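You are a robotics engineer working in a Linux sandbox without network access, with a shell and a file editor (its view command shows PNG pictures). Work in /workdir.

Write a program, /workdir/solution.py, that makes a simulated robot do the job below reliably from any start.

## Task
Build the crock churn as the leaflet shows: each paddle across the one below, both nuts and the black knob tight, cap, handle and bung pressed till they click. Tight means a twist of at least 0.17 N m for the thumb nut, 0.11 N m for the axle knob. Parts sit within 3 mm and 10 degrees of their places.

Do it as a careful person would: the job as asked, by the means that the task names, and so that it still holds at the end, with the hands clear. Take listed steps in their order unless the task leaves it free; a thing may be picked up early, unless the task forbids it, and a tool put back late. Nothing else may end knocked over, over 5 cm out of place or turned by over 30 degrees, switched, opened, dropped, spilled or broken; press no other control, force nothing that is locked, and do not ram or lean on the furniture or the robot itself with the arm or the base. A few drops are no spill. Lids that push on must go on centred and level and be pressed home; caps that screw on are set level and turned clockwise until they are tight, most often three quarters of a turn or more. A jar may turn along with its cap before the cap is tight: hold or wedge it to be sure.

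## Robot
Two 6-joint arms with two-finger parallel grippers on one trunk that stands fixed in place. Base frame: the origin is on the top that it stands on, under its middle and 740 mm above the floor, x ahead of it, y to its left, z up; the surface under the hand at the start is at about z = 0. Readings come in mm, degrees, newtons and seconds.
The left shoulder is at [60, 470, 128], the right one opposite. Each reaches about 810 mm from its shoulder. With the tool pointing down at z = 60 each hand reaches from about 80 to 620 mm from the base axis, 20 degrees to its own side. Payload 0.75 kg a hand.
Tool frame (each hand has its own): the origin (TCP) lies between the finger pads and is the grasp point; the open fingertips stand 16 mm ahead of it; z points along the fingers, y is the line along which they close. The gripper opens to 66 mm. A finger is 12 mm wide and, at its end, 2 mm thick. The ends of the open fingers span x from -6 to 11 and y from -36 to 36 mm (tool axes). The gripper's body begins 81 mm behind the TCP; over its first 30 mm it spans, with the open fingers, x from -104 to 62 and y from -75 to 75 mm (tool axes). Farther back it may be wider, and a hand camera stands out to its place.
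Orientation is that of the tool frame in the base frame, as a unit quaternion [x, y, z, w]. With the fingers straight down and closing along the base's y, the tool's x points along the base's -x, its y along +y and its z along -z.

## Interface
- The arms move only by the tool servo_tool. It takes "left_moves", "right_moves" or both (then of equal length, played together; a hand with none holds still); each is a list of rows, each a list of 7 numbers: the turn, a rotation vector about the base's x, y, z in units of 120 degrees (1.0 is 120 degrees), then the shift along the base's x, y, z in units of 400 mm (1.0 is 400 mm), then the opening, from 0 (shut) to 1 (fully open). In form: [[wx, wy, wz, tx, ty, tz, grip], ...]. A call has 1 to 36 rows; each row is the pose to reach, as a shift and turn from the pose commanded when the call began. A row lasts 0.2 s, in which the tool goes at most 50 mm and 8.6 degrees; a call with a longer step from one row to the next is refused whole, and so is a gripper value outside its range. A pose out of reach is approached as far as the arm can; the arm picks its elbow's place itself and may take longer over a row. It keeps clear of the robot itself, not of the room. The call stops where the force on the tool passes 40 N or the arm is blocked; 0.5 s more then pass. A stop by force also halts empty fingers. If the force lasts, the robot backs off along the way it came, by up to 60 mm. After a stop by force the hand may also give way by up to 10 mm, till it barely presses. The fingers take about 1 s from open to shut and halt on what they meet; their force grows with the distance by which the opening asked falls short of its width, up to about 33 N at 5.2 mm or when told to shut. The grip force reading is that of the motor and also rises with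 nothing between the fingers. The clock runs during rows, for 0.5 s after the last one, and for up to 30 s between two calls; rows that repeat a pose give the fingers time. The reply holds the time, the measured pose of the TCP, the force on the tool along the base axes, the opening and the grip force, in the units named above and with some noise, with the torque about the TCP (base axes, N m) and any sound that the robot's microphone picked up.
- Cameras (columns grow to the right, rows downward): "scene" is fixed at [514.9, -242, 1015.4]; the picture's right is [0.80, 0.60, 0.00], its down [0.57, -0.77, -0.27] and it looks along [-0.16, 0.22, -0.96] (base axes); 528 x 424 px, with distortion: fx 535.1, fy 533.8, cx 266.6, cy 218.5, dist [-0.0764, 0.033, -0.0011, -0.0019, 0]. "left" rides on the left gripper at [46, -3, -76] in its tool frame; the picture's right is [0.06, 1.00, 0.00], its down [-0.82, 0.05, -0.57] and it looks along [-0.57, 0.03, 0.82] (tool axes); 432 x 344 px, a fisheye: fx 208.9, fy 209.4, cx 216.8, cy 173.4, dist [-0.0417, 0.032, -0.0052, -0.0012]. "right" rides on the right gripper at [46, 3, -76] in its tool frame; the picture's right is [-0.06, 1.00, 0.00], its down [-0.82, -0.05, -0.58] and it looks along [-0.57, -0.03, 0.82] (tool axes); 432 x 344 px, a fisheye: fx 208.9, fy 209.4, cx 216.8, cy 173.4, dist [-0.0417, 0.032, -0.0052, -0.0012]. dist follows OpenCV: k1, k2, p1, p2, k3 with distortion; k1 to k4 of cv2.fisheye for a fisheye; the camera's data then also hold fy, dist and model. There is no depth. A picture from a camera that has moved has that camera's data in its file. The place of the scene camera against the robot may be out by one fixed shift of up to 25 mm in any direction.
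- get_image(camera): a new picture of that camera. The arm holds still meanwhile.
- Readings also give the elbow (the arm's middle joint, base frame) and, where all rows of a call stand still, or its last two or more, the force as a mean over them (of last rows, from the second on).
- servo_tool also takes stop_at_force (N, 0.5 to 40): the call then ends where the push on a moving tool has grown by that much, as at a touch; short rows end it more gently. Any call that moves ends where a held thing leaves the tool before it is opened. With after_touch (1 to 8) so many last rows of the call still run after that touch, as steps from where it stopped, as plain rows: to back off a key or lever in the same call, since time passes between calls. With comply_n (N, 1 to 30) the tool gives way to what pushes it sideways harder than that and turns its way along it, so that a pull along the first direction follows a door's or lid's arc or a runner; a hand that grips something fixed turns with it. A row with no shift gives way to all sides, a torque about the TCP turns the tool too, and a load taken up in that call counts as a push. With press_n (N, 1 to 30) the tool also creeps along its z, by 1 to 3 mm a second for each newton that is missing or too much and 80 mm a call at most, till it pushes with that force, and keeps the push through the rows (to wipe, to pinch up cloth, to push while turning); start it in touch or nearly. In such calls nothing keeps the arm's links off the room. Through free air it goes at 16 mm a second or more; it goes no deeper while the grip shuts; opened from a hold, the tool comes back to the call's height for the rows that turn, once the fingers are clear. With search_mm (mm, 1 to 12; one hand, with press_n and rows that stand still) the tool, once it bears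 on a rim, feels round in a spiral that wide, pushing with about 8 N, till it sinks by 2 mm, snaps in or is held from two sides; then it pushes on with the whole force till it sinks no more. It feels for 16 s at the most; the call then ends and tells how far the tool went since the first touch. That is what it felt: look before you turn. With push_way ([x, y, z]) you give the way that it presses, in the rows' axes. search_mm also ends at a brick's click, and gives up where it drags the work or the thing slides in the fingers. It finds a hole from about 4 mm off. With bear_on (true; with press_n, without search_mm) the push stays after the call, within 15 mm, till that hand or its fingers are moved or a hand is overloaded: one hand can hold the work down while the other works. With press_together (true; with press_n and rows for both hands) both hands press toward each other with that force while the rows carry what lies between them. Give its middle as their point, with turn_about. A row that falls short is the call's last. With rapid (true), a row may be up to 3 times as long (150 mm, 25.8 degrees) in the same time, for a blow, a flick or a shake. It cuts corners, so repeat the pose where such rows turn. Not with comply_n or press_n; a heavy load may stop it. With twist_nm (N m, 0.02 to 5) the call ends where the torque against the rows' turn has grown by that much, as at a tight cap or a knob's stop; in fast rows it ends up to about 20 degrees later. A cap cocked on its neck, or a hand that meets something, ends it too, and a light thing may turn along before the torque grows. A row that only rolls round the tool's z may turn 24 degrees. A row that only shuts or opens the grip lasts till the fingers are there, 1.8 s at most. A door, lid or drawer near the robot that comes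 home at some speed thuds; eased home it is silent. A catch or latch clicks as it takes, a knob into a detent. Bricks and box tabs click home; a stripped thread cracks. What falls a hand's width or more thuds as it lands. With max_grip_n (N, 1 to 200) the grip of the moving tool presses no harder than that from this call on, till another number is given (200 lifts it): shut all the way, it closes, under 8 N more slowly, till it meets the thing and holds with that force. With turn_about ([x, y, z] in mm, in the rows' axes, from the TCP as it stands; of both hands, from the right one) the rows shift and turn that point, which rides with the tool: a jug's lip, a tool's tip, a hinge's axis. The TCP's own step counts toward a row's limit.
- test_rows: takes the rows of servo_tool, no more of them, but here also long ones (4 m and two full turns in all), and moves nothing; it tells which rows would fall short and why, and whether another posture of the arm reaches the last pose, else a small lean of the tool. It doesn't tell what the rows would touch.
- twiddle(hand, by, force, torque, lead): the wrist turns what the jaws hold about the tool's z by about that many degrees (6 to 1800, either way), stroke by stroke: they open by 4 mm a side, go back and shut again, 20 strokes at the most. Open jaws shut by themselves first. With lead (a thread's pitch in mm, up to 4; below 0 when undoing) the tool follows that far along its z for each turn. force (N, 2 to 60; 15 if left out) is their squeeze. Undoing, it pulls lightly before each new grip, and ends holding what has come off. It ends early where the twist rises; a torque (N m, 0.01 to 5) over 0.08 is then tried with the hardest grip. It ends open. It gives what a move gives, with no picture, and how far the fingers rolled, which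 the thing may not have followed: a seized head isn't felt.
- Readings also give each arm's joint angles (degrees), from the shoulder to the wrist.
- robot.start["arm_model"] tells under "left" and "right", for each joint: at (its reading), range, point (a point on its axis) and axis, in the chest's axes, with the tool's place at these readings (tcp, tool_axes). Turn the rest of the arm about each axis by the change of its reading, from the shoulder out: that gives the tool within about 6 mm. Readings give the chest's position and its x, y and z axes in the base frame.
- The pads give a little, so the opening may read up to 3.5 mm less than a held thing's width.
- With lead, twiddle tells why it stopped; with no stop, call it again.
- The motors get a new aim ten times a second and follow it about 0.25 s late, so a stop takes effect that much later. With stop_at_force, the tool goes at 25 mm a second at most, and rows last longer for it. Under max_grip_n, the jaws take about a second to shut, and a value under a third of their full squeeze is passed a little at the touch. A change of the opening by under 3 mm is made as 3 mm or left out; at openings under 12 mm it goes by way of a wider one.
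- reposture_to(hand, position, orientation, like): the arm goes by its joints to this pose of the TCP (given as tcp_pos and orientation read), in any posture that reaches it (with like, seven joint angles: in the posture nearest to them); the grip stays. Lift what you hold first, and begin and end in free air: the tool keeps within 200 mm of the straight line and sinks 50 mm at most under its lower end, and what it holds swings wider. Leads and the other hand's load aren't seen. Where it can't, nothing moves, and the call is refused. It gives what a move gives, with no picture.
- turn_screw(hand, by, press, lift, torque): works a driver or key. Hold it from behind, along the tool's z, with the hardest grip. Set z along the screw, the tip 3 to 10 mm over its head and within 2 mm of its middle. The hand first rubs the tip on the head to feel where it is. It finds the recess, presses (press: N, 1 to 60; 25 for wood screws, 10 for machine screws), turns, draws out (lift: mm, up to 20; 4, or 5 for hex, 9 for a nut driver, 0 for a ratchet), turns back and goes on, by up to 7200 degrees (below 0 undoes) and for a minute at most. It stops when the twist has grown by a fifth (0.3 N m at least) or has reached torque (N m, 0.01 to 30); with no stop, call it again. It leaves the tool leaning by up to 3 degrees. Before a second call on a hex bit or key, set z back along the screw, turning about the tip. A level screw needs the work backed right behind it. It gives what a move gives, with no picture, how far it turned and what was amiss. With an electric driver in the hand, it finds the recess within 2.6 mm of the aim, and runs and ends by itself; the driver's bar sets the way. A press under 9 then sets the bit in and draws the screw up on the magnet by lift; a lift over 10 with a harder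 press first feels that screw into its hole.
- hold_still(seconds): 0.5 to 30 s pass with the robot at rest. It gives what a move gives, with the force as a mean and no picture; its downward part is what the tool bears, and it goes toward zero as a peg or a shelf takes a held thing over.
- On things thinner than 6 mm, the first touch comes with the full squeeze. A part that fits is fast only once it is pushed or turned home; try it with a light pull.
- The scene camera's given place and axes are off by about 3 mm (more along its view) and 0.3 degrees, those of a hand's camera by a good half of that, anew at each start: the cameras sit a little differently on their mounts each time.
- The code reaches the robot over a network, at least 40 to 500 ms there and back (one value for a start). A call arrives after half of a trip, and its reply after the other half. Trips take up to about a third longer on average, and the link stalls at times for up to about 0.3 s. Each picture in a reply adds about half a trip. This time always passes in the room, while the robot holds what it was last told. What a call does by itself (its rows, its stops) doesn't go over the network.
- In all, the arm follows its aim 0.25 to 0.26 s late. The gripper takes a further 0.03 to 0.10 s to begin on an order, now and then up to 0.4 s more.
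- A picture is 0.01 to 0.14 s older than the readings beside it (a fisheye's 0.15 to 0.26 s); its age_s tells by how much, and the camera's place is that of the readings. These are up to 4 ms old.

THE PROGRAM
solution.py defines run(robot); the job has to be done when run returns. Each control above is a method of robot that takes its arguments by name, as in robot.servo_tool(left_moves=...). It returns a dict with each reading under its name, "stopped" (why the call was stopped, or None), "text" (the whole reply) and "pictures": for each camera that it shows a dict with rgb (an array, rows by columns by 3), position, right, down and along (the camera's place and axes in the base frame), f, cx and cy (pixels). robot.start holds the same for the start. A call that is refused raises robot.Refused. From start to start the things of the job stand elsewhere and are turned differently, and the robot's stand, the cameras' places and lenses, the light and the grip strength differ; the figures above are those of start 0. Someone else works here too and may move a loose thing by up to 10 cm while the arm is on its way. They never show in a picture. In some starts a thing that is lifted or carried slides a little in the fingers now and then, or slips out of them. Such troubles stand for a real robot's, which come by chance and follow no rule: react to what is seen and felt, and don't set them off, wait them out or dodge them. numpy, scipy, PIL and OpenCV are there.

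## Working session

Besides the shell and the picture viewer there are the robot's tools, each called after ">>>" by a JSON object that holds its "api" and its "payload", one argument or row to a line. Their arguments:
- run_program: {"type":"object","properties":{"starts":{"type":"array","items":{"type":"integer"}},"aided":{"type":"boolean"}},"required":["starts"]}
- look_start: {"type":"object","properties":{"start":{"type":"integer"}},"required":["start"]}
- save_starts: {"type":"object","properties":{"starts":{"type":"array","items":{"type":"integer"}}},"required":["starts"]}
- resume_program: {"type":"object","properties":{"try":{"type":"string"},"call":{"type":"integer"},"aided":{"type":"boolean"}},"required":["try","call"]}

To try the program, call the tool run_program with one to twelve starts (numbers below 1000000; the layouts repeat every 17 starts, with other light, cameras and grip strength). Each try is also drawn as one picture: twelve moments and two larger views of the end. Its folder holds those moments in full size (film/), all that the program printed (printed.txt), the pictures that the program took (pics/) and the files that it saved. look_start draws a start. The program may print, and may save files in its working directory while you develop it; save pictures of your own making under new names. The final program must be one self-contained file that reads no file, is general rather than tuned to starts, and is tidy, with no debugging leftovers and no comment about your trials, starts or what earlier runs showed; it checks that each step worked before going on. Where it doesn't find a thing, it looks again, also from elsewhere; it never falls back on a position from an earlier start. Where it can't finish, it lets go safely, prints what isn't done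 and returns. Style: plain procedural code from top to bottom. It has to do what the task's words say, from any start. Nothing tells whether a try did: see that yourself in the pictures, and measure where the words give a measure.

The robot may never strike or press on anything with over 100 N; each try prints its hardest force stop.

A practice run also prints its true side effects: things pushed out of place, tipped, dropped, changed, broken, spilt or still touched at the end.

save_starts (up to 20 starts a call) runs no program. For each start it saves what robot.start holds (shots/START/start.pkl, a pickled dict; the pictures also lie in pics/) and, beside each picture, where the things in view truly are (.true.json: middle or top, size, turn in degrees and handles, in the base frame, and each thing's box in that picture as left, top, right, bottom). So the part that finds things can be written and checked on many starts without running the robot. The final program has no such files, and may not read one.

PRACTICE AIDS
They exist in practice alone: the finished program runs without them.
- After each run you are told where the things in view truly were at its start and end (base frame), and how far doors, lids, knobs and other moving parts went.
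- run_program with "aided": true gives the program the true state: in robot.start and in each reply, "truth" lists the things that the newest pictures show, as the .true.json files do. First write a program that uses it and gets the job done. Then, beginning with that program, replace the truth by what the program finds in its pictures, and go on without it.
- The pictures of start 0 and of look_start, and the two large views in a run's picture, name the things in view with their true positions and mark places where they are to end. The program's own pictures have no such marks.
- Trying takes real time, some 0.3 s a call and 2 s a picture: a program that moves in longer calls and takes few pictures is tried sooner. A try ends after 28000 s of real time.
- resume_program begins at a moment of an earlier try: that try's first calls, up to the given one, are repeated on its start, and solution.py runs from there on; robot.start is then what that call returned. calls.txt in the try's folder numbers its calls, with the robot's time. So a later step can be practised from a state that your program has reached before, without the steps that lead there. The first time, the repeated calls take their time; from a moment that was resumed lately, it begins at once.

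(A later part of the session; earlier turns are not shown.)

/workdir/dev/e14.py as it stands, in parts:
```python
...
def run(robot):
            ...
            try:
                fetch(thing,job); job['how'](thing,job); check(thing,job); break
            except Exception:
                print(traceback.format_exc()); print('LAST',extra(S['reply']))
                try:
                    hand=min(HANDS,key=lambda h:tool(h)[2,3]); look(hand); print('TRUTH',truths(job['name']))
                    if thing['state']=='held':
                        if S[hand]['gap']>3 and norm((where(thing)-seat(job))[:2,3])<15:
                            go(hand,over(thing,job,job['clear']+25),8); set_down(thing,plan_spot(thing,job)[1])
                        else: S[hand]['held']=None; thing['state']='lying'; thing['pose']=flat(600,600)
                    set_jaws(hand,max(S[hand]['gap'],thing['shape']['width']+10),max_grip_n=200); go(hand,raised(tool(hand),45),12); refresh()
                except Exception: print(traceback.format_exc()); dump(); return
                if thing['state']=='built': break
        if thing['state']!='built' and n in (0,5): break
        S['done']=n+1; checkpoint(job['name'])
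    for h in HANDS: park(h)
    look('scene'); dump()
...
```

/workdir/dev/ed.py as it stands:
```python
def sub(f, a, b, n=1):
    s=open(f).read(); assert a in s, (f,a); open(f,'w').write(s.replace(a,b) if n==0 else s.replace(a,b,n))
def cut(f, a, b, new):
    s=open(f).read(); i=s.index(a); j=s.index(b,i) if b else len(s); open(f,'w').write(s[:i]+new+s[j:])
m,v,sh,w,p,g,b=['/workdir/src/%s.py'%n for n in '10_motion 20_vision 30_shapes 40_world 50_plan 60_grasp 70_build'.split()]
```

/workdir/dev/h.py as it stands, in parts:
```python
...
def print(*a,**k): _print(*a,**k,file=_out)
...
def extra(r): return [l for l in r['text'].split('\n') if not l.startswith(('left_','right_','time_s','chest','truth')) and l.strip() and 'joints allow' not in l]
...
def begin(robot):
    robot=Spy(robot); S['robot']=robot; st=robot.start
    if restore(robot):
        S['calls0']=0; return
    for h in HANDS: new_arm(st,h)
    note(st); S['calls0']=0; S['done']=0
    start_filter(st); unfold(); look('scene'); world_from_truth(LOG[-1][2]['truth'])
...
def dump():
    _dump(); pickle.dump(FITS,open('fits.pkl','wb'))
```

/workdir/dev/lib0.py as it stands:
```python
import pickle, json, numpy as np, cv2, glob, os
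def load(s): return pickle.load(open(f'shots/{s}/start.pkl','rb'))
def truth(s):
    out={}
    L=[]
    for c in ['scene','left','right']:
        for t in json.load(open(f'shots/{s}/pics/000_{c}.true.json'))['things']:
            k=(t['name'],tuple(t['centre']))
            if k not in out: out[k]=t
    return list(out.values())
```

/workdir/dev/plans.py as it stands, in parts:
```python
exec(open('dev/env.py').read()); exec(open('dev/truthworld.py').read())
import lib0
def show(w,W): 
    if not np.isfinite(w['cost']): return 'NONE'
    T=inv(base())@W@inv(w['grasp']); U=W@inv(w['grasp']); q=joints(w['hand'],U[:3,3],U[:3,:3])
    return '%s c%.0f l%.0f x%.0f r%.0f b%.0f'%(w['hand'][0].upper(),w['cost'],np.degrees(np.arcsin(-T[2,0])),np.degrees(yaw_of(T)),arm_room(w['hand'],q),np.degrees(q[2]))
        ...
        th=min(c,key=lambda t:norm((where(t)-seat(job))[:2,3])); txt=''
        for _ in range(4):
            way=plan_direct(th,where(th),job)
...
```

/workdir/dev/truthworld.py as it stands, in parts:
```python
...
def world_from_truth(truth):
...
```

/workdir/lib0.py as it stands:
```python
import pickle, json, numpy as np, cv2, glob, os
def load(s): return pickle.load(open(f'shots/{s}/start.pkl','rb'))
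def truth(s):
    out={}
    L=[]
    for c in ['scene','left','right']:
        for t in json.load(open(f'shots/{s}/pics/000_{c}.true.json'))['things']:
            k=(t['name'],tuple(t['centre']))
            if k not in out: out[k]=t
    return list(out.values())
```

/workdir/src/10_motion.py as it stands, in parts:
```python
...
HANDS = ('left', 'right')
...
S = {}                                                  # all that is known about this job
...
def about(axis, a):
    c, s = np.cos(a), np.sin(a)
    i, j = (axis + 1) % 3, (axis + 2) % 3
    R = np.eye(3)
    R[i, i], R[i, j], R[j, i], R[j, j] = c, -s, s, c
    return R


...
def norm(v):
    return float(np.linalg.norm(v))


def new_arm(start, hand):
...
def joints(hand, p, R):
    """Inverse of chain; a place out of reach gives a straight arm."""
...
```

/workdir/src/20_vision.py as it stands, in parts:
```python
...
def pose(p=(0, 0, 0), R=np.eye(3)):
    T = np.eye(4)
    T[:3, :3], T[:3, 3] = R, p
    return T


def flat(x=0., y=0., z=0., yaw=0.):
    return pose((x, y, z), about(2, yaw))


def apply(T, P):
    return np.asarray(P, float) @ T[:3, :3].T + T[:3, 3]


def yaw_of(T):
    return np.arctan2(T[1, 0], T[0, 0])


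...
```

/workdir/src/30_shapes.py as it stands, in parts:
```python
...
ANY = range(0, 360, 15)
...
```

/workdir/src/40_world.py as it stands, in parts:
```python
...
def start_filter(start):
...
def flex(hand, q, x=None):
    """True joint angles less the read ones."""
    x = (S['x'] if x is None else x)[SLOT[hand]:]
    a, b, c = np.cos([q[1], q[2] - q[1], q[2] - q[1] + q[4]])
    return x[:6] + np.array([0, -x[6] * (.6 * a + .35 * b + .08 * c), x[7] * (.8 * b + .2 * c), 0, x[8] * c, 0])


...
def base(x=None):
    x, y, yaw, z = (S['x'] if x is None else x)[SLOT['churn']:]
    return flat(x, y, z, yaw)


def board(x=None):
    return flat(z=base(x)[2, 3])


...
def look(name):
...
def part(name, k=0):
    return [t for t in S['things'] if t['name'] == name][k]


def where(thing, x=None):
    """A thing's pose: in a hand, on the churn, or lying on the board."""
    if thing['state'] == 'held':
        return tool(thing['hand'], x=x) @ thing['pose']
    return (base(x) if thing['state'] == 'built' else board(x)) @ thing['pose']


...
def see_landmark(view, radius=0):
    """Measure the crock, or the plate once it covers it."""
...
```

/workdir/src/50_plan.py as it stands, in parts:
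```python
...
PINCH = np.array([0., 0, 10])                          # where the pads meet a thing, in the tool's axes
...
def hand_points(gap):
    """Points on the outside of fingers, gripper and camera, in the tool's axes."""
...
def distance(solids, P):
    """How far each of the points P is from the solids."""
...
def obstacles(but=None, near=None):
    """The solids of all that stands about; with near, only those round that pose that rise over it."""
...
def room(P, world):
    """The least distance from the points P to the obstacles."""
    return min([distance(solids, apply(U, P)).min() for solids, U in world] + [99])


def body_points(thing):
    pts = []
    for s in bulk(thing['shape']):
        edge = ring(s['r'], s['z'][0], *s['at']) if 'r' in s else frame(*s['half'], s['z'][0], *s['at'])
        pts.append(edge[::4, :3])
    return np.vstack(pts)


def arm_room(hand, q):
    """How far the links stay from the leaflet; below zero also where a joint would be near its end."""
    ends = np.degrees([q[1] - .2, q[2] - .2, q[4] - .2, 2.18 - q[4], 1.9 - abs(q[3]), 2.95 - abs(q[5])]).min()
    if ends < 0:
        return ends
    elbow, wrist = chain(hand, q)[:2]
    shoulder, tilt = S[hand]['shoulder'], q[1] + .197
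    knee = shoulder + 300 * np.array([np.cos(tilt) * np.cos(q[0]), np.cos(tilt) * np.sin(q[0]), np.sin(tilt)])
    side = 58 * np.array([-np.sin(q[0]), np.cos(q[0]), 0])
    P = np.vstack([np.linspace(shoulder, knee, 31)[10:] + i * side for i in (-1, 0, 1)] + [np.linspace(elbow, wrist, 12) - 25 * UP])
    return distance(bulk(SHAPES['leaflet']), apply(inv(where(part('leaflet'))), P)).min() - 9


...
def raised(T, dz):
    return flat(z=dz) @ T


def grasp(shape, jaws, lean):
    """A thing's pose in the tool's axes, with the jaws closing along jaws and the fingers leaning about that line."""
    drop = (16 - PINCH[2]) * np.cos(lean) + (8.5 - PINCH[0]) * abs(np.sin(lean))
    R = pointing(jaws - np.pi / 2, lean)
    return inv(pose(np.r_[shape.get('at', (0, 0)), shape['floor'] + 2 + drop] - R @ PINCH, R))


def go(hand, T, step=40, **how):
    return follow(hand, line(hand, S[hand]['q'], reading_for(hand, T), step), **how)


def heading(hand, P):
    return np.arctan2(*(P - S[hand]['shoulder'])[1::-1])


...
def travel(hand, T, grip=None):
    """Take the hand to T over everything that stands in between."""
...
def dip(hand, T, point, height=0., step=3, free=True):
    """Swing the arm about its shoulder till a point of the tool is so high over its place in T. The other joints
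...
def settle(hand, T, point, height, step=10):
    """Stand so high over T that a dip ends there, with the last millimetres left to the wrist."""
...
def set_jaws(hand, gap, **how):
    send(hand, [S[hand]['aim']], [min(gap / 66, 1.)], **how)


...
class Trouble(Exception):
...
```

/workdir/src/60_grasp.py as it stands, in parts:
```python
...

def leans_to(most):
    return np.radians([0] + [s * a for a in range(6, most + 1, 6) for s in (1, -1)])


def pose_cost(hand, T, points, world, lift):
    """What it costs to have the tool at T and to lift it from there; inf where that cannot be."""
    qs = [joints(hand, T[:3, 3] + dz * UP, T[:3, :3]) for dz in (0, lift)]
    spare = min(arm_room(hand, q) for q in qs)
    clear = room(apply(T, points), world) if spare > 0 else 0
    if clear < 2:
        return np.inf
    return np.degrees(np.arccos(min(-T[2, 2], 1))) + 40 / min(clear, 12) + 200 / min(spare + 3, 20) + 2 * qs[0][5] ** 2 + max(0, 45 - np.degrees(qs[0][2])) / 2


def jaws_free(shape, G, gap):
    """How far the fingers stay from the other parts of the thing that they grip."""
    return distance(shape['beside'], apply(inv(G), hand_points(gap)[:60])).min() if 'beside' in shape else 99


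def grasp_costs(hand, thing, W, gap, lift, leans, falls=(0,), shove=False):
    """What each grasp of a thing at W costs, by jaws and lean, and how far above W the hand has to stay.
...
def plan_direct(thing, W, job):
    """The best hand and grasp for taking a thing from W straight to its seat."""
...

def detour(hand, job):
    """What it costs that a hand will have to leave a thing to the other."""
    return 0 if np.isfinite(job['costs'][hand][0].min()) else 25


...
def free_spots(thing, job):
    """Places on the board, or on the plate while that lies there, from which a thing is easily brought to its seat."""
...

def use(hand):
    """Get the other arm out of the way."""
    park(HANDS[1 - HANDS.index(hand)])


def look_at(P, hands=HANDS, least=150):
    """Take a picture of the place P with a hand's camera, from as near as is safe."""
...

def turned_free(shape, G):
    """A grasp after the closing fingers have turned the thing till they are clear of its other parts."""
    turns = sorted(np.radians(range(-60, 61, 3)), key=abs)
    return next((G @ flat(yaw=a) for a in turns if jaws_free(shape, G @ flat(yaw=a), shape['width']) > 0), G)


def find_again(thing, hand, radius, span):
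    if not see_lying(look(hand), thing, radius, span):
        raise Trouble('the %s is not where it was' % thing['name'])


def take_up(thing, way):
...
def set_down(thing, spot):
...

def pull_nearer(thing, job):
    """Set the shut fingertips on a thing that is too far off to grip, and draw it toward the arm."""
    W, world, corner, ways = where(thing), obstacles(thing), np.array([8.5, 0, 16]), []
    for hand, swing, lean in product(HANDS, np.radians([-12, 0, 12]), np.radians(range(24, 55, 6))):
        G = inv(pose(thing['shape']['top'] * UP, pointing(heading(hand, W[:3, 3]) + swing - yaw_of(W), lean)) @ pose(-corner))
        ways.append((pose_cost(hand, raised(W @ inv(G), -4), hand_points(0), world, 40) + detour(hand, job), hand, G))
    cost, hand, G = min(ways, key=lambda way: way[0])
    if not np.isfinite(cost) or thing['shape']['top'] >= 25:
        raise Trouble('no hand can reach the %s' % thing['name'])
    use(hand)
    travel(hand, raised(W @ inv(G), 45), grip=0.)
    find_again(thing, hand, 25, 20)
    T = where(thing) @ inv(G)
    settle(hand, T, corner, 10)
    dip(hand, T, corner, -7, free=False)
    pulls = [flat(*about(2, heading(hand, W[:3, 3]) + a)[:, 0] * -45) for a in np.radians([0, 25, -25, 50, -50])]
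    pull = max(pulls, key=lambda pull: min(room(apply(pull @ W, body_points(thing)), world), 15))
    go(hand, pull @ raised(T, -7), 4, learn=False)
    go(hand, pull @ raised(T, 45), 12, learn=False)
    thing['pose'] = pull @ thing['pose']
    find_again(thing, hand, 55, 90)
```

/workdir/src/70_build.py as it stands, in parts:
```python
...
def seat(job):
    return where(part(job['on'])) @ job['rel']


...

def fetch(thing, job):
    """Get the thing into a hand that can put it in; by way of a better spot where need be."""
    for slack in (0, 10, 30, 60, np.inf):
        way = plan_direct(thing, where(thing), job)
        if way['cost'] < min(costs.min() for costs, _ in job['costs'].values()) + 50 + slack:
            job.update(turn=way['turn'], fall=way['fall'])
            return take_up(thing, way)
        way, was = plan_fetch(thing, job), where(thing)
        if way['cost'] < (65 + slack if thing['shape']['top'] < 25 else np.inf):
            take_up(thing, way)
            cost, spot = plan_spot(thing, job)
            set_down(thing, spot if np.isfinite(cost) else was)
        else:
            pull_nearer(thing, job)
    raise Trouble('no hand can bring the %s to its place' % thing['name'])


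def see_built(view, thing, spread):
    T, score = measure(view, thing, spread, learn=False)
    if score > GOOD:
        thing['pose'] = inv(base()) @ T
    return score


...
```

```bash
cd /workdir; ./show 020_start4 0 2000 190 | grep -v "set_jaws\|travel"
```

```text
  17.2 #10 see_landmark 0.45 [318.3 -50.3 134.8   9.2]
  28.7 #15 see_landmark 0.73 [314.6 -53.6 134.5   8.5]
  28.7 #16 see_landmark 0.65 [315.  -53.3 134.7   8.5]
----- 0 shaft
  64.5 #36 see_lying shaft True 0.81 [145.5 52.4 0.0 | tilt 0.0 0.0 yaw 1.6]
  68.1 #38 dip h 35.0 at 35.1 err 0.64 -1.05 -> tool [144.8 52.5 129.1 | tilt 2.0 -3.2 yaw 91.8] Fz 1 
  68.1 #38 settle askew [ 0.2 -0.1 -0. ]
  68.1 #39 see_lying shaft True 0.78 [145.7 51.8 0.0 | tilt 0.0 0.0 yaw -0.2]
  68.1 #39 settle askew [ 0.1  0.1 -0. ]
  71.2 #40 dip h 0.0 at -0.4 err 0.31 0.63 -> tool [146.3 52.2 93.6 | tilt 0.4 -0.2 yaw 89.6] Fz -0 
  74.7 #42 go right miss [-0.3  0.9 -3. ] F [-1.0, -6.7, -4.6] [144.5 53.0 27.4 | tilt 0.6 -0.4 yaw -0.3] 
  74.7 #43 see_held shaft 0.58 [-2.82 -0.39 91.98] rot [-3.3 -0.4 85.2] gap 9.0
  79.3 #45 see_held shaft 0.47 [-2.81 -0.35 91.44] rot [-3.6 -0.3 85.1] gap 9.0
  79.3 #45 see_landmark 0.71 [315.1 -53.8 134.9   8.4]
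  83.3 #47 dip h 8.0 at 9.6 err 0.61 -0.56 -> [-0.1 -1.1 31.6 | tilt -0.2 0.9 yaw 0.1] Fz 1 
  83.3 #47 settle askew [ 0.1 -0.1  0. ]
  83.3 #48 see_held shaft 0.50 [-2.73 -0.24 91.17] rot [-3.6 -0.3 85.2] gap 9.0
  83.3 #48 see_landmark 0.71 [314.9 -54.3 134.9   7.5]
  83.3 #48 settle askew [0.1 0.  0. ]
  86.2 #49 dip h -7.0 at -6.1 err -1.62 -0.03 -> [-0.4 -0.4 15.9 | tilt 0.2 -0.3 yaw 0.0] Fz -1 
  86.2 #49 touch shaft 0 0 -> 7.9 (entry 14.0)
  88.3 #50 go right miss [ 0.4 -0.6  5.7] F [5.2, 7.5, 8.0] [0.4 -1.7 10.7 | tilt -0.1 0.1 yaw -0.1] 
  91.4 #52 go right miss [ 0.6 -0.5  1.9] F [1.4, 3.0, -1.1]  
  93.7 #54 see_landmark 0.72 [314.7 -54.6 135.    7.5]
  93.7 #54 see_built shaft 0.67 [0.5 -0.6 7.6 | tilt -0.3 0.1 yaw -3.1]
  93.7 #54 check shaft 0.67 [ 0.5 -0.6 -0.4] [-0.1 -0.3 -3.1] TRUTH shaft [0.7 0.7] yaw -5 tilt 0 z [  8. 116.]
----- 1 paddle
  98.5 #57 see_lying paddle True 0.84 [-180.4 -87.3 0.0 | tilt 0.0 0.0 yaw -0.0]
 102.7 #59 dip h 15.4 at 19.1 err 0.66 -0.61 -> tool [-179.2 -86.9 38.8 | tilt -9.5 -17.2 yaw 59.5] Fz 0 
 102.7 #59 settle askew [-0.3  0.4  0.1]
 102.7 #60 see_lying paddle True 0.79 [-180.8 -86.9 0.0 | tilt 0.0 0.0 yaw -0.2]
 102.7 #60 settle askew [-0.3  0.4  0.1]
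 105.5 #61 dip h 0.0 at 1.2 err 1.45 -0.16 -> tool [-178.6 -83.3 21.1 | tilt -9.2 -15.3 yaw 59.7] Fz 0 
 109.0 #63 go right miss [ 1.5 -0.8  0.1] F [8.2, 9.0, -1.4] [-179.8 -88.7 28.9 | tilt -0.3 0.2 yaw 24.1] 
 109.0 #64 see_held paddle 0.66 [ 5.97  0.25 20.79] rot [16.2  1.7 44. ] gap 23.0
 114.8 #66 go right miss [-0.2  0.2  0.3] F [2.2, 1.2, 0.1] [-296.9 29.5 26.3 | tilt 0.1 -0.2 yaw 30.1] 
 116.8 #67 go right miss [-0.6 -0.5  3.6] F [0.0, -0.1, 1.4] [-297.3 28.6 22.6 | tilt 0.1 0.3 yaw 30.0] 
 120.2 #69 go right miss [-0.6 -0.7  2.9] F [1.5, 0.5, -1.8]  
 122.2 #71 see_lying paddle True 0.80 [-296.7 29.2 22.0 | tilt 0.0 0.0 yaw 30.2]
 126.5 #73 dip h 15.4 at 14.3 err 1.41 -0.57 -> tool [-297.4 28.7 54.3 | tilt -0.6 -1.1 yaw 60.2] Fz 1 
 126.5 #73 settle askew [-0.1 -0.  -0. ]
 126.5 #74 see_lying paddle True 0.74 [-296.8 29.1 22.0 | tilt 0.0 0.0 yaw 30.0]
 126.5 #74 settle askew [-0.1 -0.  -0. ]
 128.8 #75 dip h 0.0 at 1.0 err 0.32 -0.33 -> tool [-297.0 29.4 41.0 | tilt -0.2 0.0 yaw 59.8] Fz 1 
 132.1 #77 go right miss [ 0.1 -0.7 -3. ] F [1.8, 1.5, -2.0] [-296.7 28.3 48.0 | tilt -0.3 -0.2 yaw 29.9] 
 132.1 #78 see_held paddle 0.68 [ 0.17 -0.06 18.63] rot [-0.8  0.  29.9] gap 22.4
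 135.7 #80 see_held paddle 0.73 [ 0.16 -0.01 19.03] rot [-0.5  0.8 29.8] gap 22.4
 135.7 #80 see_landmark 0.73 [314.3 -54.2 135.1   7.5]
 135.7 #80 see_built shaft 0.66 [0.0 0.1 7.6 | tilt -0.3 -0.0 yaw -3.3]
 139.3 #82 dip h 18.0 at 17.8 err 0.96 -0.40 -> [0.2 0.7 123.4 | tilt -1.2 1.8 yaw -3.2] Fz 4 
 139.3 #82 settle askew [ 0.1 -0.1  0. ]
 139.3 #83 see_held paddle 0.75 [ 0.11  0.07 19.14] rot [-0.1  1.2 29.6] gap 22.4
 139.3 #83 see_landmark 0.75 [314.3 -54.3 135.1   7.4]
 139.3 #83 see_built shaft 0.64 [0.1 0.4 7.6 | tilt 0.2 -0.1 yaw -3.3]
 143.7 #85 dip h 18.0 at 17.5 err 0.65 0.36 -> [1.3 -0.0 123.1 | tilt -0.5 2.3 yaw -3.3] Fz 0 
 143.7 #85 settle askew [ 0.3  0.2 -0. ]
 147.0 #86 dip h -7.0 at -6.4 err 0.14 -0.53 -> [0.3 1.0 99.3 | tilt 0.4 -0.6 yaw -3.3] Fz 0 
 147.0 #86 touch paddle 0 0 -> 72.1 (entry 78.5)
 150.8 #87 go right miss [-0.4  0.6 -2.3] F [3.2, 4.7, 1.2] [-0.1 1.6 39.9 | tilt 0.4 -0.6 yaw -3.2] 
 155.0 #89 go right miss [-0.4  0.5  0.1] F [-0.4, 0.3, -2.1]  
 157.2 #91 see_landmark 0.78 [314.2 -54.6 135.    7.5]
 157.2 #91 see_built paddle 0.74 [0.1 -1.0 26.4 | tilt 0.3 0.3 yaw -3.7]
 157.2 #91 check paddle 0.74 [-0.  -1.3 -0.7] [-0.4  0.1 -0.4] TRUTH paddle [-305.5  -84.9] yaw 0 tilt 0 z [ 0. 13.]; paddle [0. 0.] yaw -4 tilt 0 z [28. 41.]; paddle [-304.8 -146.4] yaw 0 t
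----- 2 paddle
 162.8 #94 see_lying paddle True 0.86 [-181.2 -148.0 0.0 | tilt 0.0 0.0 yaw -0.1]
 167.4 #96 dip h 10.0 at 10.9 err -0.26 -0.15 -> tool [-181.2 -147.1 41.1 | tilt -4.3 -34.4 yaw 82.8] Fz 2 
 167.4 #96 settle askew [-0.   0.2  0. ]
 170.1 #97 dip h -7.0 at -3.8 err -1.20 0.75 -> tool [-180.2 -145.3 26.5 | tilt -3.8 -33.2 yaw 82.8] Fz 1 
 174.0 #98 go right miss [ 1.  -2.   3.1] F [2.7, 3.6, -1.1]  
 176.4 #99 go right miss [ 1.3 -0.8  3.4] F [-6.5, -4.2, -2.3]  
 176.4 #100 see_lying paddle True 0.89 [-181.4 -145.8 0.0 | tilt 0.0 0.0 yaw 0.4]
 179.2 #102 see_lying paddle True 0.84 [-180.7 -145.2 0.0 | tilt 0.0 0.0 yaw 0.5]
 183.2 #104 dip h 15.4 at 14.1 err 0.97 0.42 -> tool [-177.1 -141.9 33.9 | tilt -16.5 -30.2 yaw 60.0] Fz 0 
 183.2 #104 settle askew [-0.1 -0.1  0.1]
 183.2 #105 see_lying paddle True 0.76 [-180.9 -144.7 0.0 | tilt 0.0 0.0 yaw 0.4]
 183.2 #105 settle askew [-0.1 -0.2  0.1]
 185.5 #106 dip h 0.0 at -0.3 err -1.56 0.24 -> tool [-178.3 -140.5 19.7 | tilt -16.8 -29.2 yaw 60.4] Fz -1 
 189.2 #108 go right miss [ 2.1 -2.1  3.8] F [3.4, 3.3, -1.8] [-178.3 -146.3 34.1 | tilt -0.4 0.8 yaw 24.4] 
 189.2 #109 see_held paddle 0.66 [ 7.94 -0.1  19.27] rot [32.6  0.1 43.6] gap 22.7
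 195.3 #111 go right miss [-2.1  2.2 -0.6] F [3.7, 2.9, -1.0] [-298.9 32.4 25.4 | tilt 0.0 -0.3 yaw 29.6] 
 197.4 #112 go right miss [-1.4 -0.1  3.1] F [-2.6, -3.7, 1.4] [-298.3 29.8 22.2 | tilt 0.4 0.4 yaw 29.8] 
 200.7 #114 go right miss [-1.4 -0.8  2.4] F [3.9, -0.3, -0.5]  
 203.4 #116 see_lying paddle True 0.75 [-297.3 29.8 22.0 | tilt 0.0 0.0 yaw 31.7]
 207.4 #118 dip h 15.4 at 14.9 err -0.11 0.32 -> tool [-298.1 27.4 54.9 | tilt -0.5 -1.6 yaw 46.7] Fz 1 
 207.4 #118 settle askew [-0.  -0.1  0. ]
 207.4 #119 see_lying paddle True 0.66 [-297.4 29.3 22.0 | tilt 0.0 0.0 yaw 31.6]
 207.4 #119 settle askew [ 0.1 -0.   0. ]
 209.9 #120 dip h 0.0 at -1.7 err 0.14 -0.51 -> tool [-297.5 29.9 38.3 | tilt 0.1 0.2 yaw 46.8] Fz -0 
 213.3 #122 go right miss [-1.4 -2.8  0.4] F [13.1, 4.5, -1.0] [-299.1 26.0 54.1 | tilt 0.3 0.7 yaw 31.7] 
 213.3 #123 see_held paddle 0.60 [-0.07  0.4  16.14] rot [-1.7  3.6 16.1] gap 22.4
 216.9 #125 see_held paddle 0.54 [ 1.07  0.2  14.86] rot [ 0.1  2.3 15.1] gap 22.4
 216.9 #125 see_landmark 0.72 [315.3 -54.4 135.2   7.4]
 216.9 #125 see_built shaft 0.62 [0.0 0.4 7.6 | tilt -0.1 -0.6 yaw -2.3]
 220.9 #127 dip h 18.0 at 16.4 err 0.77 0.14 -> [-0.2 -0.1 122.0 | tilt -0.5 1.4 yaw 87.7] Fz -1 
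 220.9 #127 settle askew [-0.1  0.4 -0. ]
 220.9 #128 see_held paddle 0.64 [ 0.27  0.02 15.65] rot [ 0.6  0.9 15.2] gap 22.4
 220.9 #128 see_landmark 0.73 [315.1 -54.9 135.2   7.9]
 220.9 #128 see_built shaft 0.47 [-0.2 0.4 7.6 | tilt -0.1 -0.4 yaw -2.2]
 225.7 #130 dip h 18.0 at 16.2 err -0.30 -0.70 -> [-0.9 -1.0 121.8 | tilt -0.6 1.5 yaw 87.6] Fz -2 
 225.7 #130 settle askew [ 0.2  0.  -0. ]
 228.8 #131 dip h -7.0 at -6.3 err -0.19 0.03 -> [-0.4 -0.3 99.4 | tilt -0.2 -1.3 yaw 87.7] Fz -0 
 228.8 #131 touch paddle 0 0 -> 59.2 (entry 65.5)
 232.8 #132 go right miss [ 0.5 -1.5  4. ] F [2.2, 5.5, 8.1] [0.2 -1.8 41.1 | tilt -0.4 -1.1 yaw 87.6] 
 236.9 #134 go right miss [-0.7 -1.  -0.7] F [-0.8, -0.2, -2.3]  
 238.6 #136 see_landmark 0.80 [314.9 -55.5 135.2   7.9]
 238.6 #136 see_built paddle 0.57 [0.5 -0.6 38.9 | tilt -0.5 -0.4 yaw 88.3]
 238.6 #136 check paddle 0.57 [-0.7 -0.8 -1.3] [-0.3  0.   0.5] TRUTH paddle [-305.5  -84.9] yaw 0 tilt 0 z [ 0. 13.]; paddle [0. 0.] yaw -1 tilt 0 z [28. 41.]; paddle [-304.8 -146.4] yaw 0 
```

```bash
cd /workdir; ls runs/017_start2; grep -rh "leant" runs/*/calls.txt runs/*/printed.txt runs/*/*.json 2>/dev/null | head; python - <<'EOF'
import pickle,glob
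for f in sorted(glob.glob('/workdir/runs/*/log.pkl')):
    try: L=pickle.load(open(f,'rb'))
    except Exception as e: continue
    out=[]
    for i,(n,k,o) in enumerate(L):
        t=[l for l in o.get('text','').split('\n') if 'leant' in l or 'hardest' in l or 'touch' in l or 'brush' in l]
        if t: out.append((i,[x.replace('hardest press of base, trunk or arm so far','H').replace('leant on something','L') for x in t]))
    if out: print(f,len(out),out[:8])
EOF
```

```text
calls.txt
film
film.png
fits.pkl
log.pkl
pics
printed.txt
solution.py
trace.txt
/workdir/runs/006_start14/log.pkl 3 [(57, ['the right upper arm L, up to 13 N']), (59, ['the right upper arm L, up to 50 N', 'H: 40 N']), (61, ['the right upper arm L, up to 43 N', 'H: 43 N'])]
/workdir/runs/007_start0/log.pkl 2 [(23, ['the left upper arm L, up to 31 N']), (25, ['the left upper arm L, up to 7 N'])]
/workdir/runs/007_start15/log.pkl 17 [(66, ['stops so far: 1, the hardest at 52 N']), (68, ['stops so far: 2, the hardest at 52 N']), (70, ['stops so far: 2, the hardest at 52 N']), (72, ['stops so far: 2, the hardest at 52 N']), (74, ['stops so far: 2, the hardest at 52 N']), (76, ['stops so far: 2, the hardest at 52 N']), (78, ['stops so far: 2, the hardest at 52 N']), (80, ['stops so far: 2, the hardest at 52 N'])]
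/workdir/runs/007_start8/log.pkl 7 [(85, ['stops so far: 1, the hardest at 43 N']), (87, ['stops so far: 2, the hardest at 49 N']), (89, ['stops so far: 3, the hardest at 54 N']), (91, ['stops so far: 4, the hardest at 54 N']), (93, ['stops so far: 5, the hardest at 54 N']), (95, ['stops so far: 5, the hardest at 54 N']), (97, ['stops so far: 5, the hardest at 54 N'])]
/workdir/runs/009_start11/log.pkl 41 [(20, ['the right upper arm L, up to 4 N']), (21, ['the right upper arm L, up to 7 N']), (22, ['the right upper arm L, up to 9 N']), (23, ['the right upper arm L, up to 14 N']), (24, ['the right upper arm L, up to 18 N']), (25, ['the right upper arm L, up to 22 N']), (26, ['the right upper arm L, up to 25 N']), (27, ['the right upper arm L, up to 28 N'])]
/workdir/runs/009_start14/log.pkl 19 [(22, ['the right upper arm L, up to 7 N']), (23, ['the right upper arm L, up to 9 N']), (24, ['the right upper arm L, up to 14 N']), (25, ['the right upper arm L, up to 17 N']), (26, ['the right upper arm L, up to 20 N']), (27, ['the right upper arm L, up to 23 N']), (28, ['the right upper arm L, up to 26 N']), (29, ['the right upper arm L, up to 36 N'])]
/workdir/runs/017_start2/log.pkl 10 [(575, ['the right upper arm L, up to 28 N']), (576, ['the right upper arm L, up to 27 N', 'H: 35 N']), (578, ['the right upper arm L, up to 28 N', 'H: 38 N']), (580, ['the right upper arm L, up to 7 N', 'H: 38 N']), (581, ['the right upper arm L, up to 7 N', 'H: 38 N']), (582, ['the right upper arm L, up to 7 N', 'H: 38 N']), (583, ['the right upper arm L, up to 7 N', 'H: 38 N']), (584, ['the right upper arm L, up to 7 N', 'H: 38 N'])]
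```

```bash
cd /workdir; cat > /tmp/x.py <<'EOF'
exec(open('/workdir/dev/ed.py').read())
cut(g,"\n\ndef pull_nearer",None,"")
cut(g,"def detour","def use(",'''def free_spots(thing, job, hand):
    """Places on the board, or on the plate while that lies there, from which a thing is easily brought to its seat."""
    grid = np.stack(np.meshgrid(np.arange(0, 800, 10.), np.arange(-500, 500, 10.), [board()[2, 3]]), -1).reshape(-1, 3)
    grid = grid[[cv2.pointPolygonTest(S['board'], (x, y), True) > -25 for x, y, _ in grid]]
    free = np.min([distance(solids, apply(U, grid)) for solids, U in obstacles(thing)], 0) - thing['shape']['size']
    far = {h: np.linalg.norm(grid - S[h]['shoulder'], axis=1) for h in HANDS}
    nearest = np.min([far[h] + 999 * np.isinf(job['costs'][h][0].min()) for h in HANDS], 0)
    spots = []
    for k in np.argsort(np.maximum(nearest, 500) + np.maximum(far[hand], 540) - np.minimum(free, 40)):
        if free[k] > 15 and len(spots) < 6 and all(norm(grid[k] - p) > 25 for p in spots):
            spots.append(grid[k])
    plate = part('plate')
    return spots + [apply(where(plate), (x, 0, 10)) for x in (-48, 48) if plate['state'] == 'lying' and plate is not thing]


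def plan_spot(thing, job, hand, G):
    """Where to set down a thing that is held as G, so that it can be taken up well; and what that costs."""
    shape, points, puts = thing['shape'], hand_points(thing['shape']['width'] + 14), []
    for p in free_spots(thing, job, hand):
        world, here = obstacles(thing, pose(p)), []
        for yaw in np.radians(ANY):
            spot = flat(*p, yaw)
            if room(apply(spot, body_points(thing)), world) > 12:
                here.append((pose_cost(hand, spot @ inv(G), points, world, 45), spot))
        puts += sorted(here, key=lambda put: put[0])[:3 if shape['period'] else 1]
    puts = [(cost / 3 + plan_direct(thing, spot, job)['cost'], spot) for cost, spot in puts if np.isfinite(cost)]
    return min(puts + [(np.inf, None)], key=lambda put: put[0])


def turned_free(shape, G):
    """A grasp after the closing fingers have turned the thing till they are clear of its other parts."""
    turns = sorted(np.radians(range(-60, 61, 3)), key=abs)
    return next((G @ flat(yaw=a) for a in turns if jaws_free(shape, G @ flat(yaw=a), shape['width']) > 0), G)


def plan_relay(thing, job):
    """The easiest grasp of a thing by any hand, however it leans, for moving it to a better spot."""
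    shape, ways, leans = thing['shape'], [dict(cost=np.inf)], leans_to(54, 3)
    gap = 66 if 'beside' in shape else shape['width'] + 22
    for hand in HANDS:
        take = grasp_costs(hand, thing, where(thing), gap, 45, leans, shove=True)[0]
        i, j = np.unravel_index(take.argmin(), take.shape)
        if np.isfinite(take[i, j]):
            G = grasp(shape, np.radians(shape['jaws'][i]), leans[j])
            cost, spot = plan_spot(thing, job, hand, turned_free(shape, G))
            ways.append(dict(cost=take[i, j] + cost, hand=hand, grasp=G, gap=gap, spot=spot))
    return min(ways, key=lambda way: way['cost'])


''')
s=open(g).read(); i=s.rindex("def turned_free"); j=s.index("def find_again"); open(g,'w').write(s[:i]+s[j:])
sub(g,"def leans_to(most):\n    return np.radians([0] + [s * a for a in range(6, most + 1, 6)","def leans_to(most, step=6):\n    return np.radians([0] + [s * a for a in range(step, most + 1, step)")
sub(g,"200 / min(spare + 3, 20)","300 / min(spare + 2, 24)")
sub(p,"P)).min() - 9","P)).min() - 3")
cut(b,"def fetch","def see_built",'''def plan_way(thing, job):
    """Straight to its seat if that is easy enough, else by way of a better spot."""
    direct = plan_direct(thing, where(thing), job)
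    relay = plan_relay(thing, job) if direct['cost'] > 60 else direct
    way = relay if relay['cost'] < direct['cost'] else direct
    if np.isinf(way['cost']):
        raise Trouble('no hand can bring the %s to its place' % thing['name'])
    return way


def fetch(thing, job):
    """Get the thing into a hand that can put it in."""
    for _ in range(3):
        way = plan_way(thing, job)
        take_up(thing, way)
        if 'spot' not in way:
            return job.update(turn=way['turn'], fall=way['fall'])
        cost, spot = plan_spot(thing, job, way['hand'], thing['pose'])
        set_down(thing, spot if np.isfinite(cost) else way['spot'])
    raise Trouble('no hand can bring the %s to its place' % thing['name'])


''')
cut('/workdir/dev/plans.py',"        for _ in range(4):","        out.append",'''        t0=time.time()
        for _ in range(3):
            way=plan_way(th,job)
            if 'spot' not in way: break
            txt+='via(%s)'%show(way,where(th)); th.update(state='lying',pose=flat(z=-10)@way['spot'])
        txt+=' %.0fs'%(time.time()-t0)
''')
sub('/workdir/dev/e14.py',"plan_spot(thing,job)[1]","plan_spot(thing,job,hand,thing['pose'])[1]")
EOF
python /tmp/x.py; python dev/plans.py 0 4 6 9 16 | cut -c1-900
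```

```text
start 0 shaft  0s L c35 l0 x90 r87 b82; paddle  0s R c53 l0 x-165 r361 b105; paddle  0s R c49 l0 x165 r438 b108; paddle  0s R c39 l0 x-165 r390 b130; paddle  0s R c42 l0 x165 r463 b133; plate  0s R c39 l0 x-135 r287 b109; nut via(L c89 l24 x90 r22 b57) 1s L c35 l0 x89 r51 b71; nut via(L c94 l27 x105 r22 b60) 1s L c35 l0 x89 r53 b71; pinion  0s L c49 l0 x126 r13 b50; cap  0s L c47 l6 x90 r24 b58; wheel  0s L c35 l0 x90 r62 b79; knob via(L c100 l30 x105 r19 b61) 1s L c35 l0 x104 r69 b84; handle via(L c103 l33 x105 r19 b58) 1s L c35 l0 x104 r75 b82; bung  1s L c63 l6 x105 r10 b50Traceback (most recent call last):
  File "/workdir/dev/plans.py", line 17, in <module>
    way=plan_way(th,job)
  File "/workdir/src/70_build.py", line 33, in plan_way
    raise Trouble('no hand can bring the %s to its place' % thing['name'])
Trouble: no hand can bring the paddle to its place
```

```bash
cd /workdir; cat > dev/t.py <<'EOF'
exec(open('dev/env.py').read()); exec(open('dev/truthworld.py').read())
import lib0
for s in [4,6,13,16]:
    st=lib0.load(s)
    for h in HANDS: new_arm(st,h)
    start_filter(st); world_from_truth(lib0.truth(s))
    P=sorted([t for t in S['things'] if t['name']=='paddle'],key=lambda t:norm((where(t)-base())[:2,3]))
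    for k in (1,3):
      th=P[k]
      for t in P[:k]: t['state']='gone'
      W=where(th); shape=th['shape']; pts=hand_points(66); out=[]
      for lean in range(30,55,3):
        best=(-99,)
        for sg in (1,-1):
          for j in np.arange(0,360,7.5):
            G=grasp(shape,np.radians(j),np.radians(lean*sg)); T=W@inv(G); q=joints('right',T[:3,3],T[:3,:3])
            if q[2]<.5 or jaws_free(shape,G,66)<2 or apply(inv(G),pts)[:,2].min()<1: continue
            best=max(best,(round(arm_room('right',q)+3),j*sg,round(room(apply(T,pts),obstacles(th,W))),round(np.degrees(q[4])),round(np.degrees(q[5]))))
        out.append('%d:%s'%(lean,tuple(map(float,best))))
      print(s,k,' '.join(out).replace('.0',''))
EOF
python dev/t.py
```

```text
4 1 30:(6, 330, 38, 45, 38) 33:(9, 330, 33, 40, 42) 36:(12, 330, 28, 37, 47) 39:(15, 330, 23, 33, 53) 42:(17, -150, 3, 30, -120) 45:(18, -150, 2, 27, -111) 48:(11, 322.5, 13, 34, 84) 51:(11, 322.5, 12, 33, 92) 54:(10, 322.5, 12, 33, 100)
4 3 30:(-4, 330, 37, 45, 20) 33:(-5, 330, 32, 40, 22) 36:(-2, 330, 28, 35, 25) 39:(1, 330, 23, 30, 29) 42:(3, -150, -12, 25, -146) 45:(6, -150, -19, 21, -138) 48:(4, 322.5, 8, 24, 66) 51:(5, 322.5, 5, 22, 78) 54:(6, 322.5, 5, 22, 90)
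6 1 30:(10, 330, 38, 45, 38) 33:(14, 330, 33, 40, 42) 36:(17, 330, 28, 37, 47) 39:(20, 330, 23, 33, 53) 42:(22, -150, 3, 30, -120) 45:(23, -150, 2, 27, -111) 48:(16, 322.5, 13, 34, 84) 51:(16, 322.5, 12, 33, 92) 54:(15, 322.5, 12, 33, 100)
6 3 30:(-7, 330, 37, 45, 20) 33:(-4, 330, 32, 40, 22) 36:(-1, 330, 28, 35, 25) 39:(2, 330, 23, 30, 29) 42:(6, -150, -12, 25, -146) 45:(8, -150, -19, 21, -138) 48:(7, 322.5, 8, 24, 66) 51:(8, 322.5, 5, 22, 78) 54:(8, 322.5, 5, 22, 91)
13 1 30:(9, 330, 38, 45, 37) 33:(14, 330, 33, 41, 41) 36:(18, 330, 28, 37, 45) 39:(21, 330, 23, 33, 51) 42:(23, -150, 3, 30, -122) 45:(24, -150, 2, 27, -114) 48:(17, 322.5, 13, 33, 82) 51:(17, 322.5, 12, 33, 90) 54:(17, 322.5, 12, 33, 98)
13 3 30:(-6, 330, 37, 47, 18) 33:(-2, 330, 32, 41, 21) 36:(1, 330, 28, 36, 23) 39:(4, 330, 23, 31, 27) 42:(7, -150, -12, 26, -148) 45:(9, -150, -19, 22, -141) 48:(8, 322.5, 8, 25, 63) 51:(9, 322.5, 5, 22, 74) 54:(9, 322.5, 5, 21, 87)
16 1 30:(10, 330, 38, 45, 38) 33:(15, 330, 33, 40, 42) 36:(19, 330, 28, 37, 47) 39:(22, 330, 23, 33, 53) 42:(25, -150, 3, 30, -120) 45:(27, -150, 2, 27, -111) 48:(20, 322.5, 13, 34, 84) 51:(19, 322.5, 12, 33, 92) 54:(19, 322.5, 12, 33, 100)
16 3 30:(-5, 330, 37, 45, 20) 33:(-1, 330, 32, 40, 22) 36:(2, 330, 28, 35, 25) 39:(5, 330, 23, 30, 29) 42:(8, -150, -12, 25, -146) 45:(10, -150, -19, 21, -138) 48:(9, 322.5, 8, 24, 66) 51:(10, 322.5, 5, 22, 78) 54:(10, 322.5, 5, 22, 91)
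```

```bash
cd /workdir; cat > dev/e15.py <<'EOF'
def run(robot):
    begin(robot)
    for h in HANDS:
        see_landmark(look_at(apply(base(),(0,0,84)),[h]),25)
    see_landmark(look('scene'),30)
    for P in ((145,50),(175,-105),(300,-105),(270,30),(-240,-115),(-240,30)):
        try: look_at(apply(base(),(*P,10)))
        except Trouble: print('no look',P)
    dump()
    if yaw_of(base())<1.5: return
    th=max([t for t in S['things'] if t['name']=='paddle'],key=lambda t:norm((where(t)-base())[:2,3]))
    G=grasp(th['shape'],np.radians(322.5),np.radians(48)); h='right'; use(h)
    global can_reach
    can_reach=lambda *a:True
    def rep(tag): print('ROOM %s read %.1f true %.1f lift %.1f az %.1f flex %.2f %s'%(tag,arm_room(h,S[h]['q'])+3,arm_room(h,S[h]['q']+flex(h,S[h]['q']))+3,*np.degrees(S[h]['q'][1::-1]),np.degrees(flex(h,S[h]['q'])[1]),[x for x in extra(S['reply']) if 'leant' in x]))
    travel(h,raised(where(th)@inv(G),45),grip=1.); find_again(th,h,25,20)
    settle(h,where(th)@inv(G),PINCH,15,15); find_again(th,h,6,6); T=where(th)@inv(G); settle(h,T,PINCH,15); dip(h,T,PINCH,step=5); rep('dip')
    set_jaws(h,0); rep('shut')
    for k in range(14):
        go(h,flat(*about(2,heading(h,T[:3,3]))[:,0]*(3*k+3))@raised(T,3),3,learn=False); rep(k)
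        if any('leant' in x for x in extra(S['reply'])) and k>0 and hit: break
        hit=any('leant' in x for x in extra(S['reply']))
    go(h,raised(T,40),10); look(h); dump()
EOF
./mk e15
```

```text
(no output)
```

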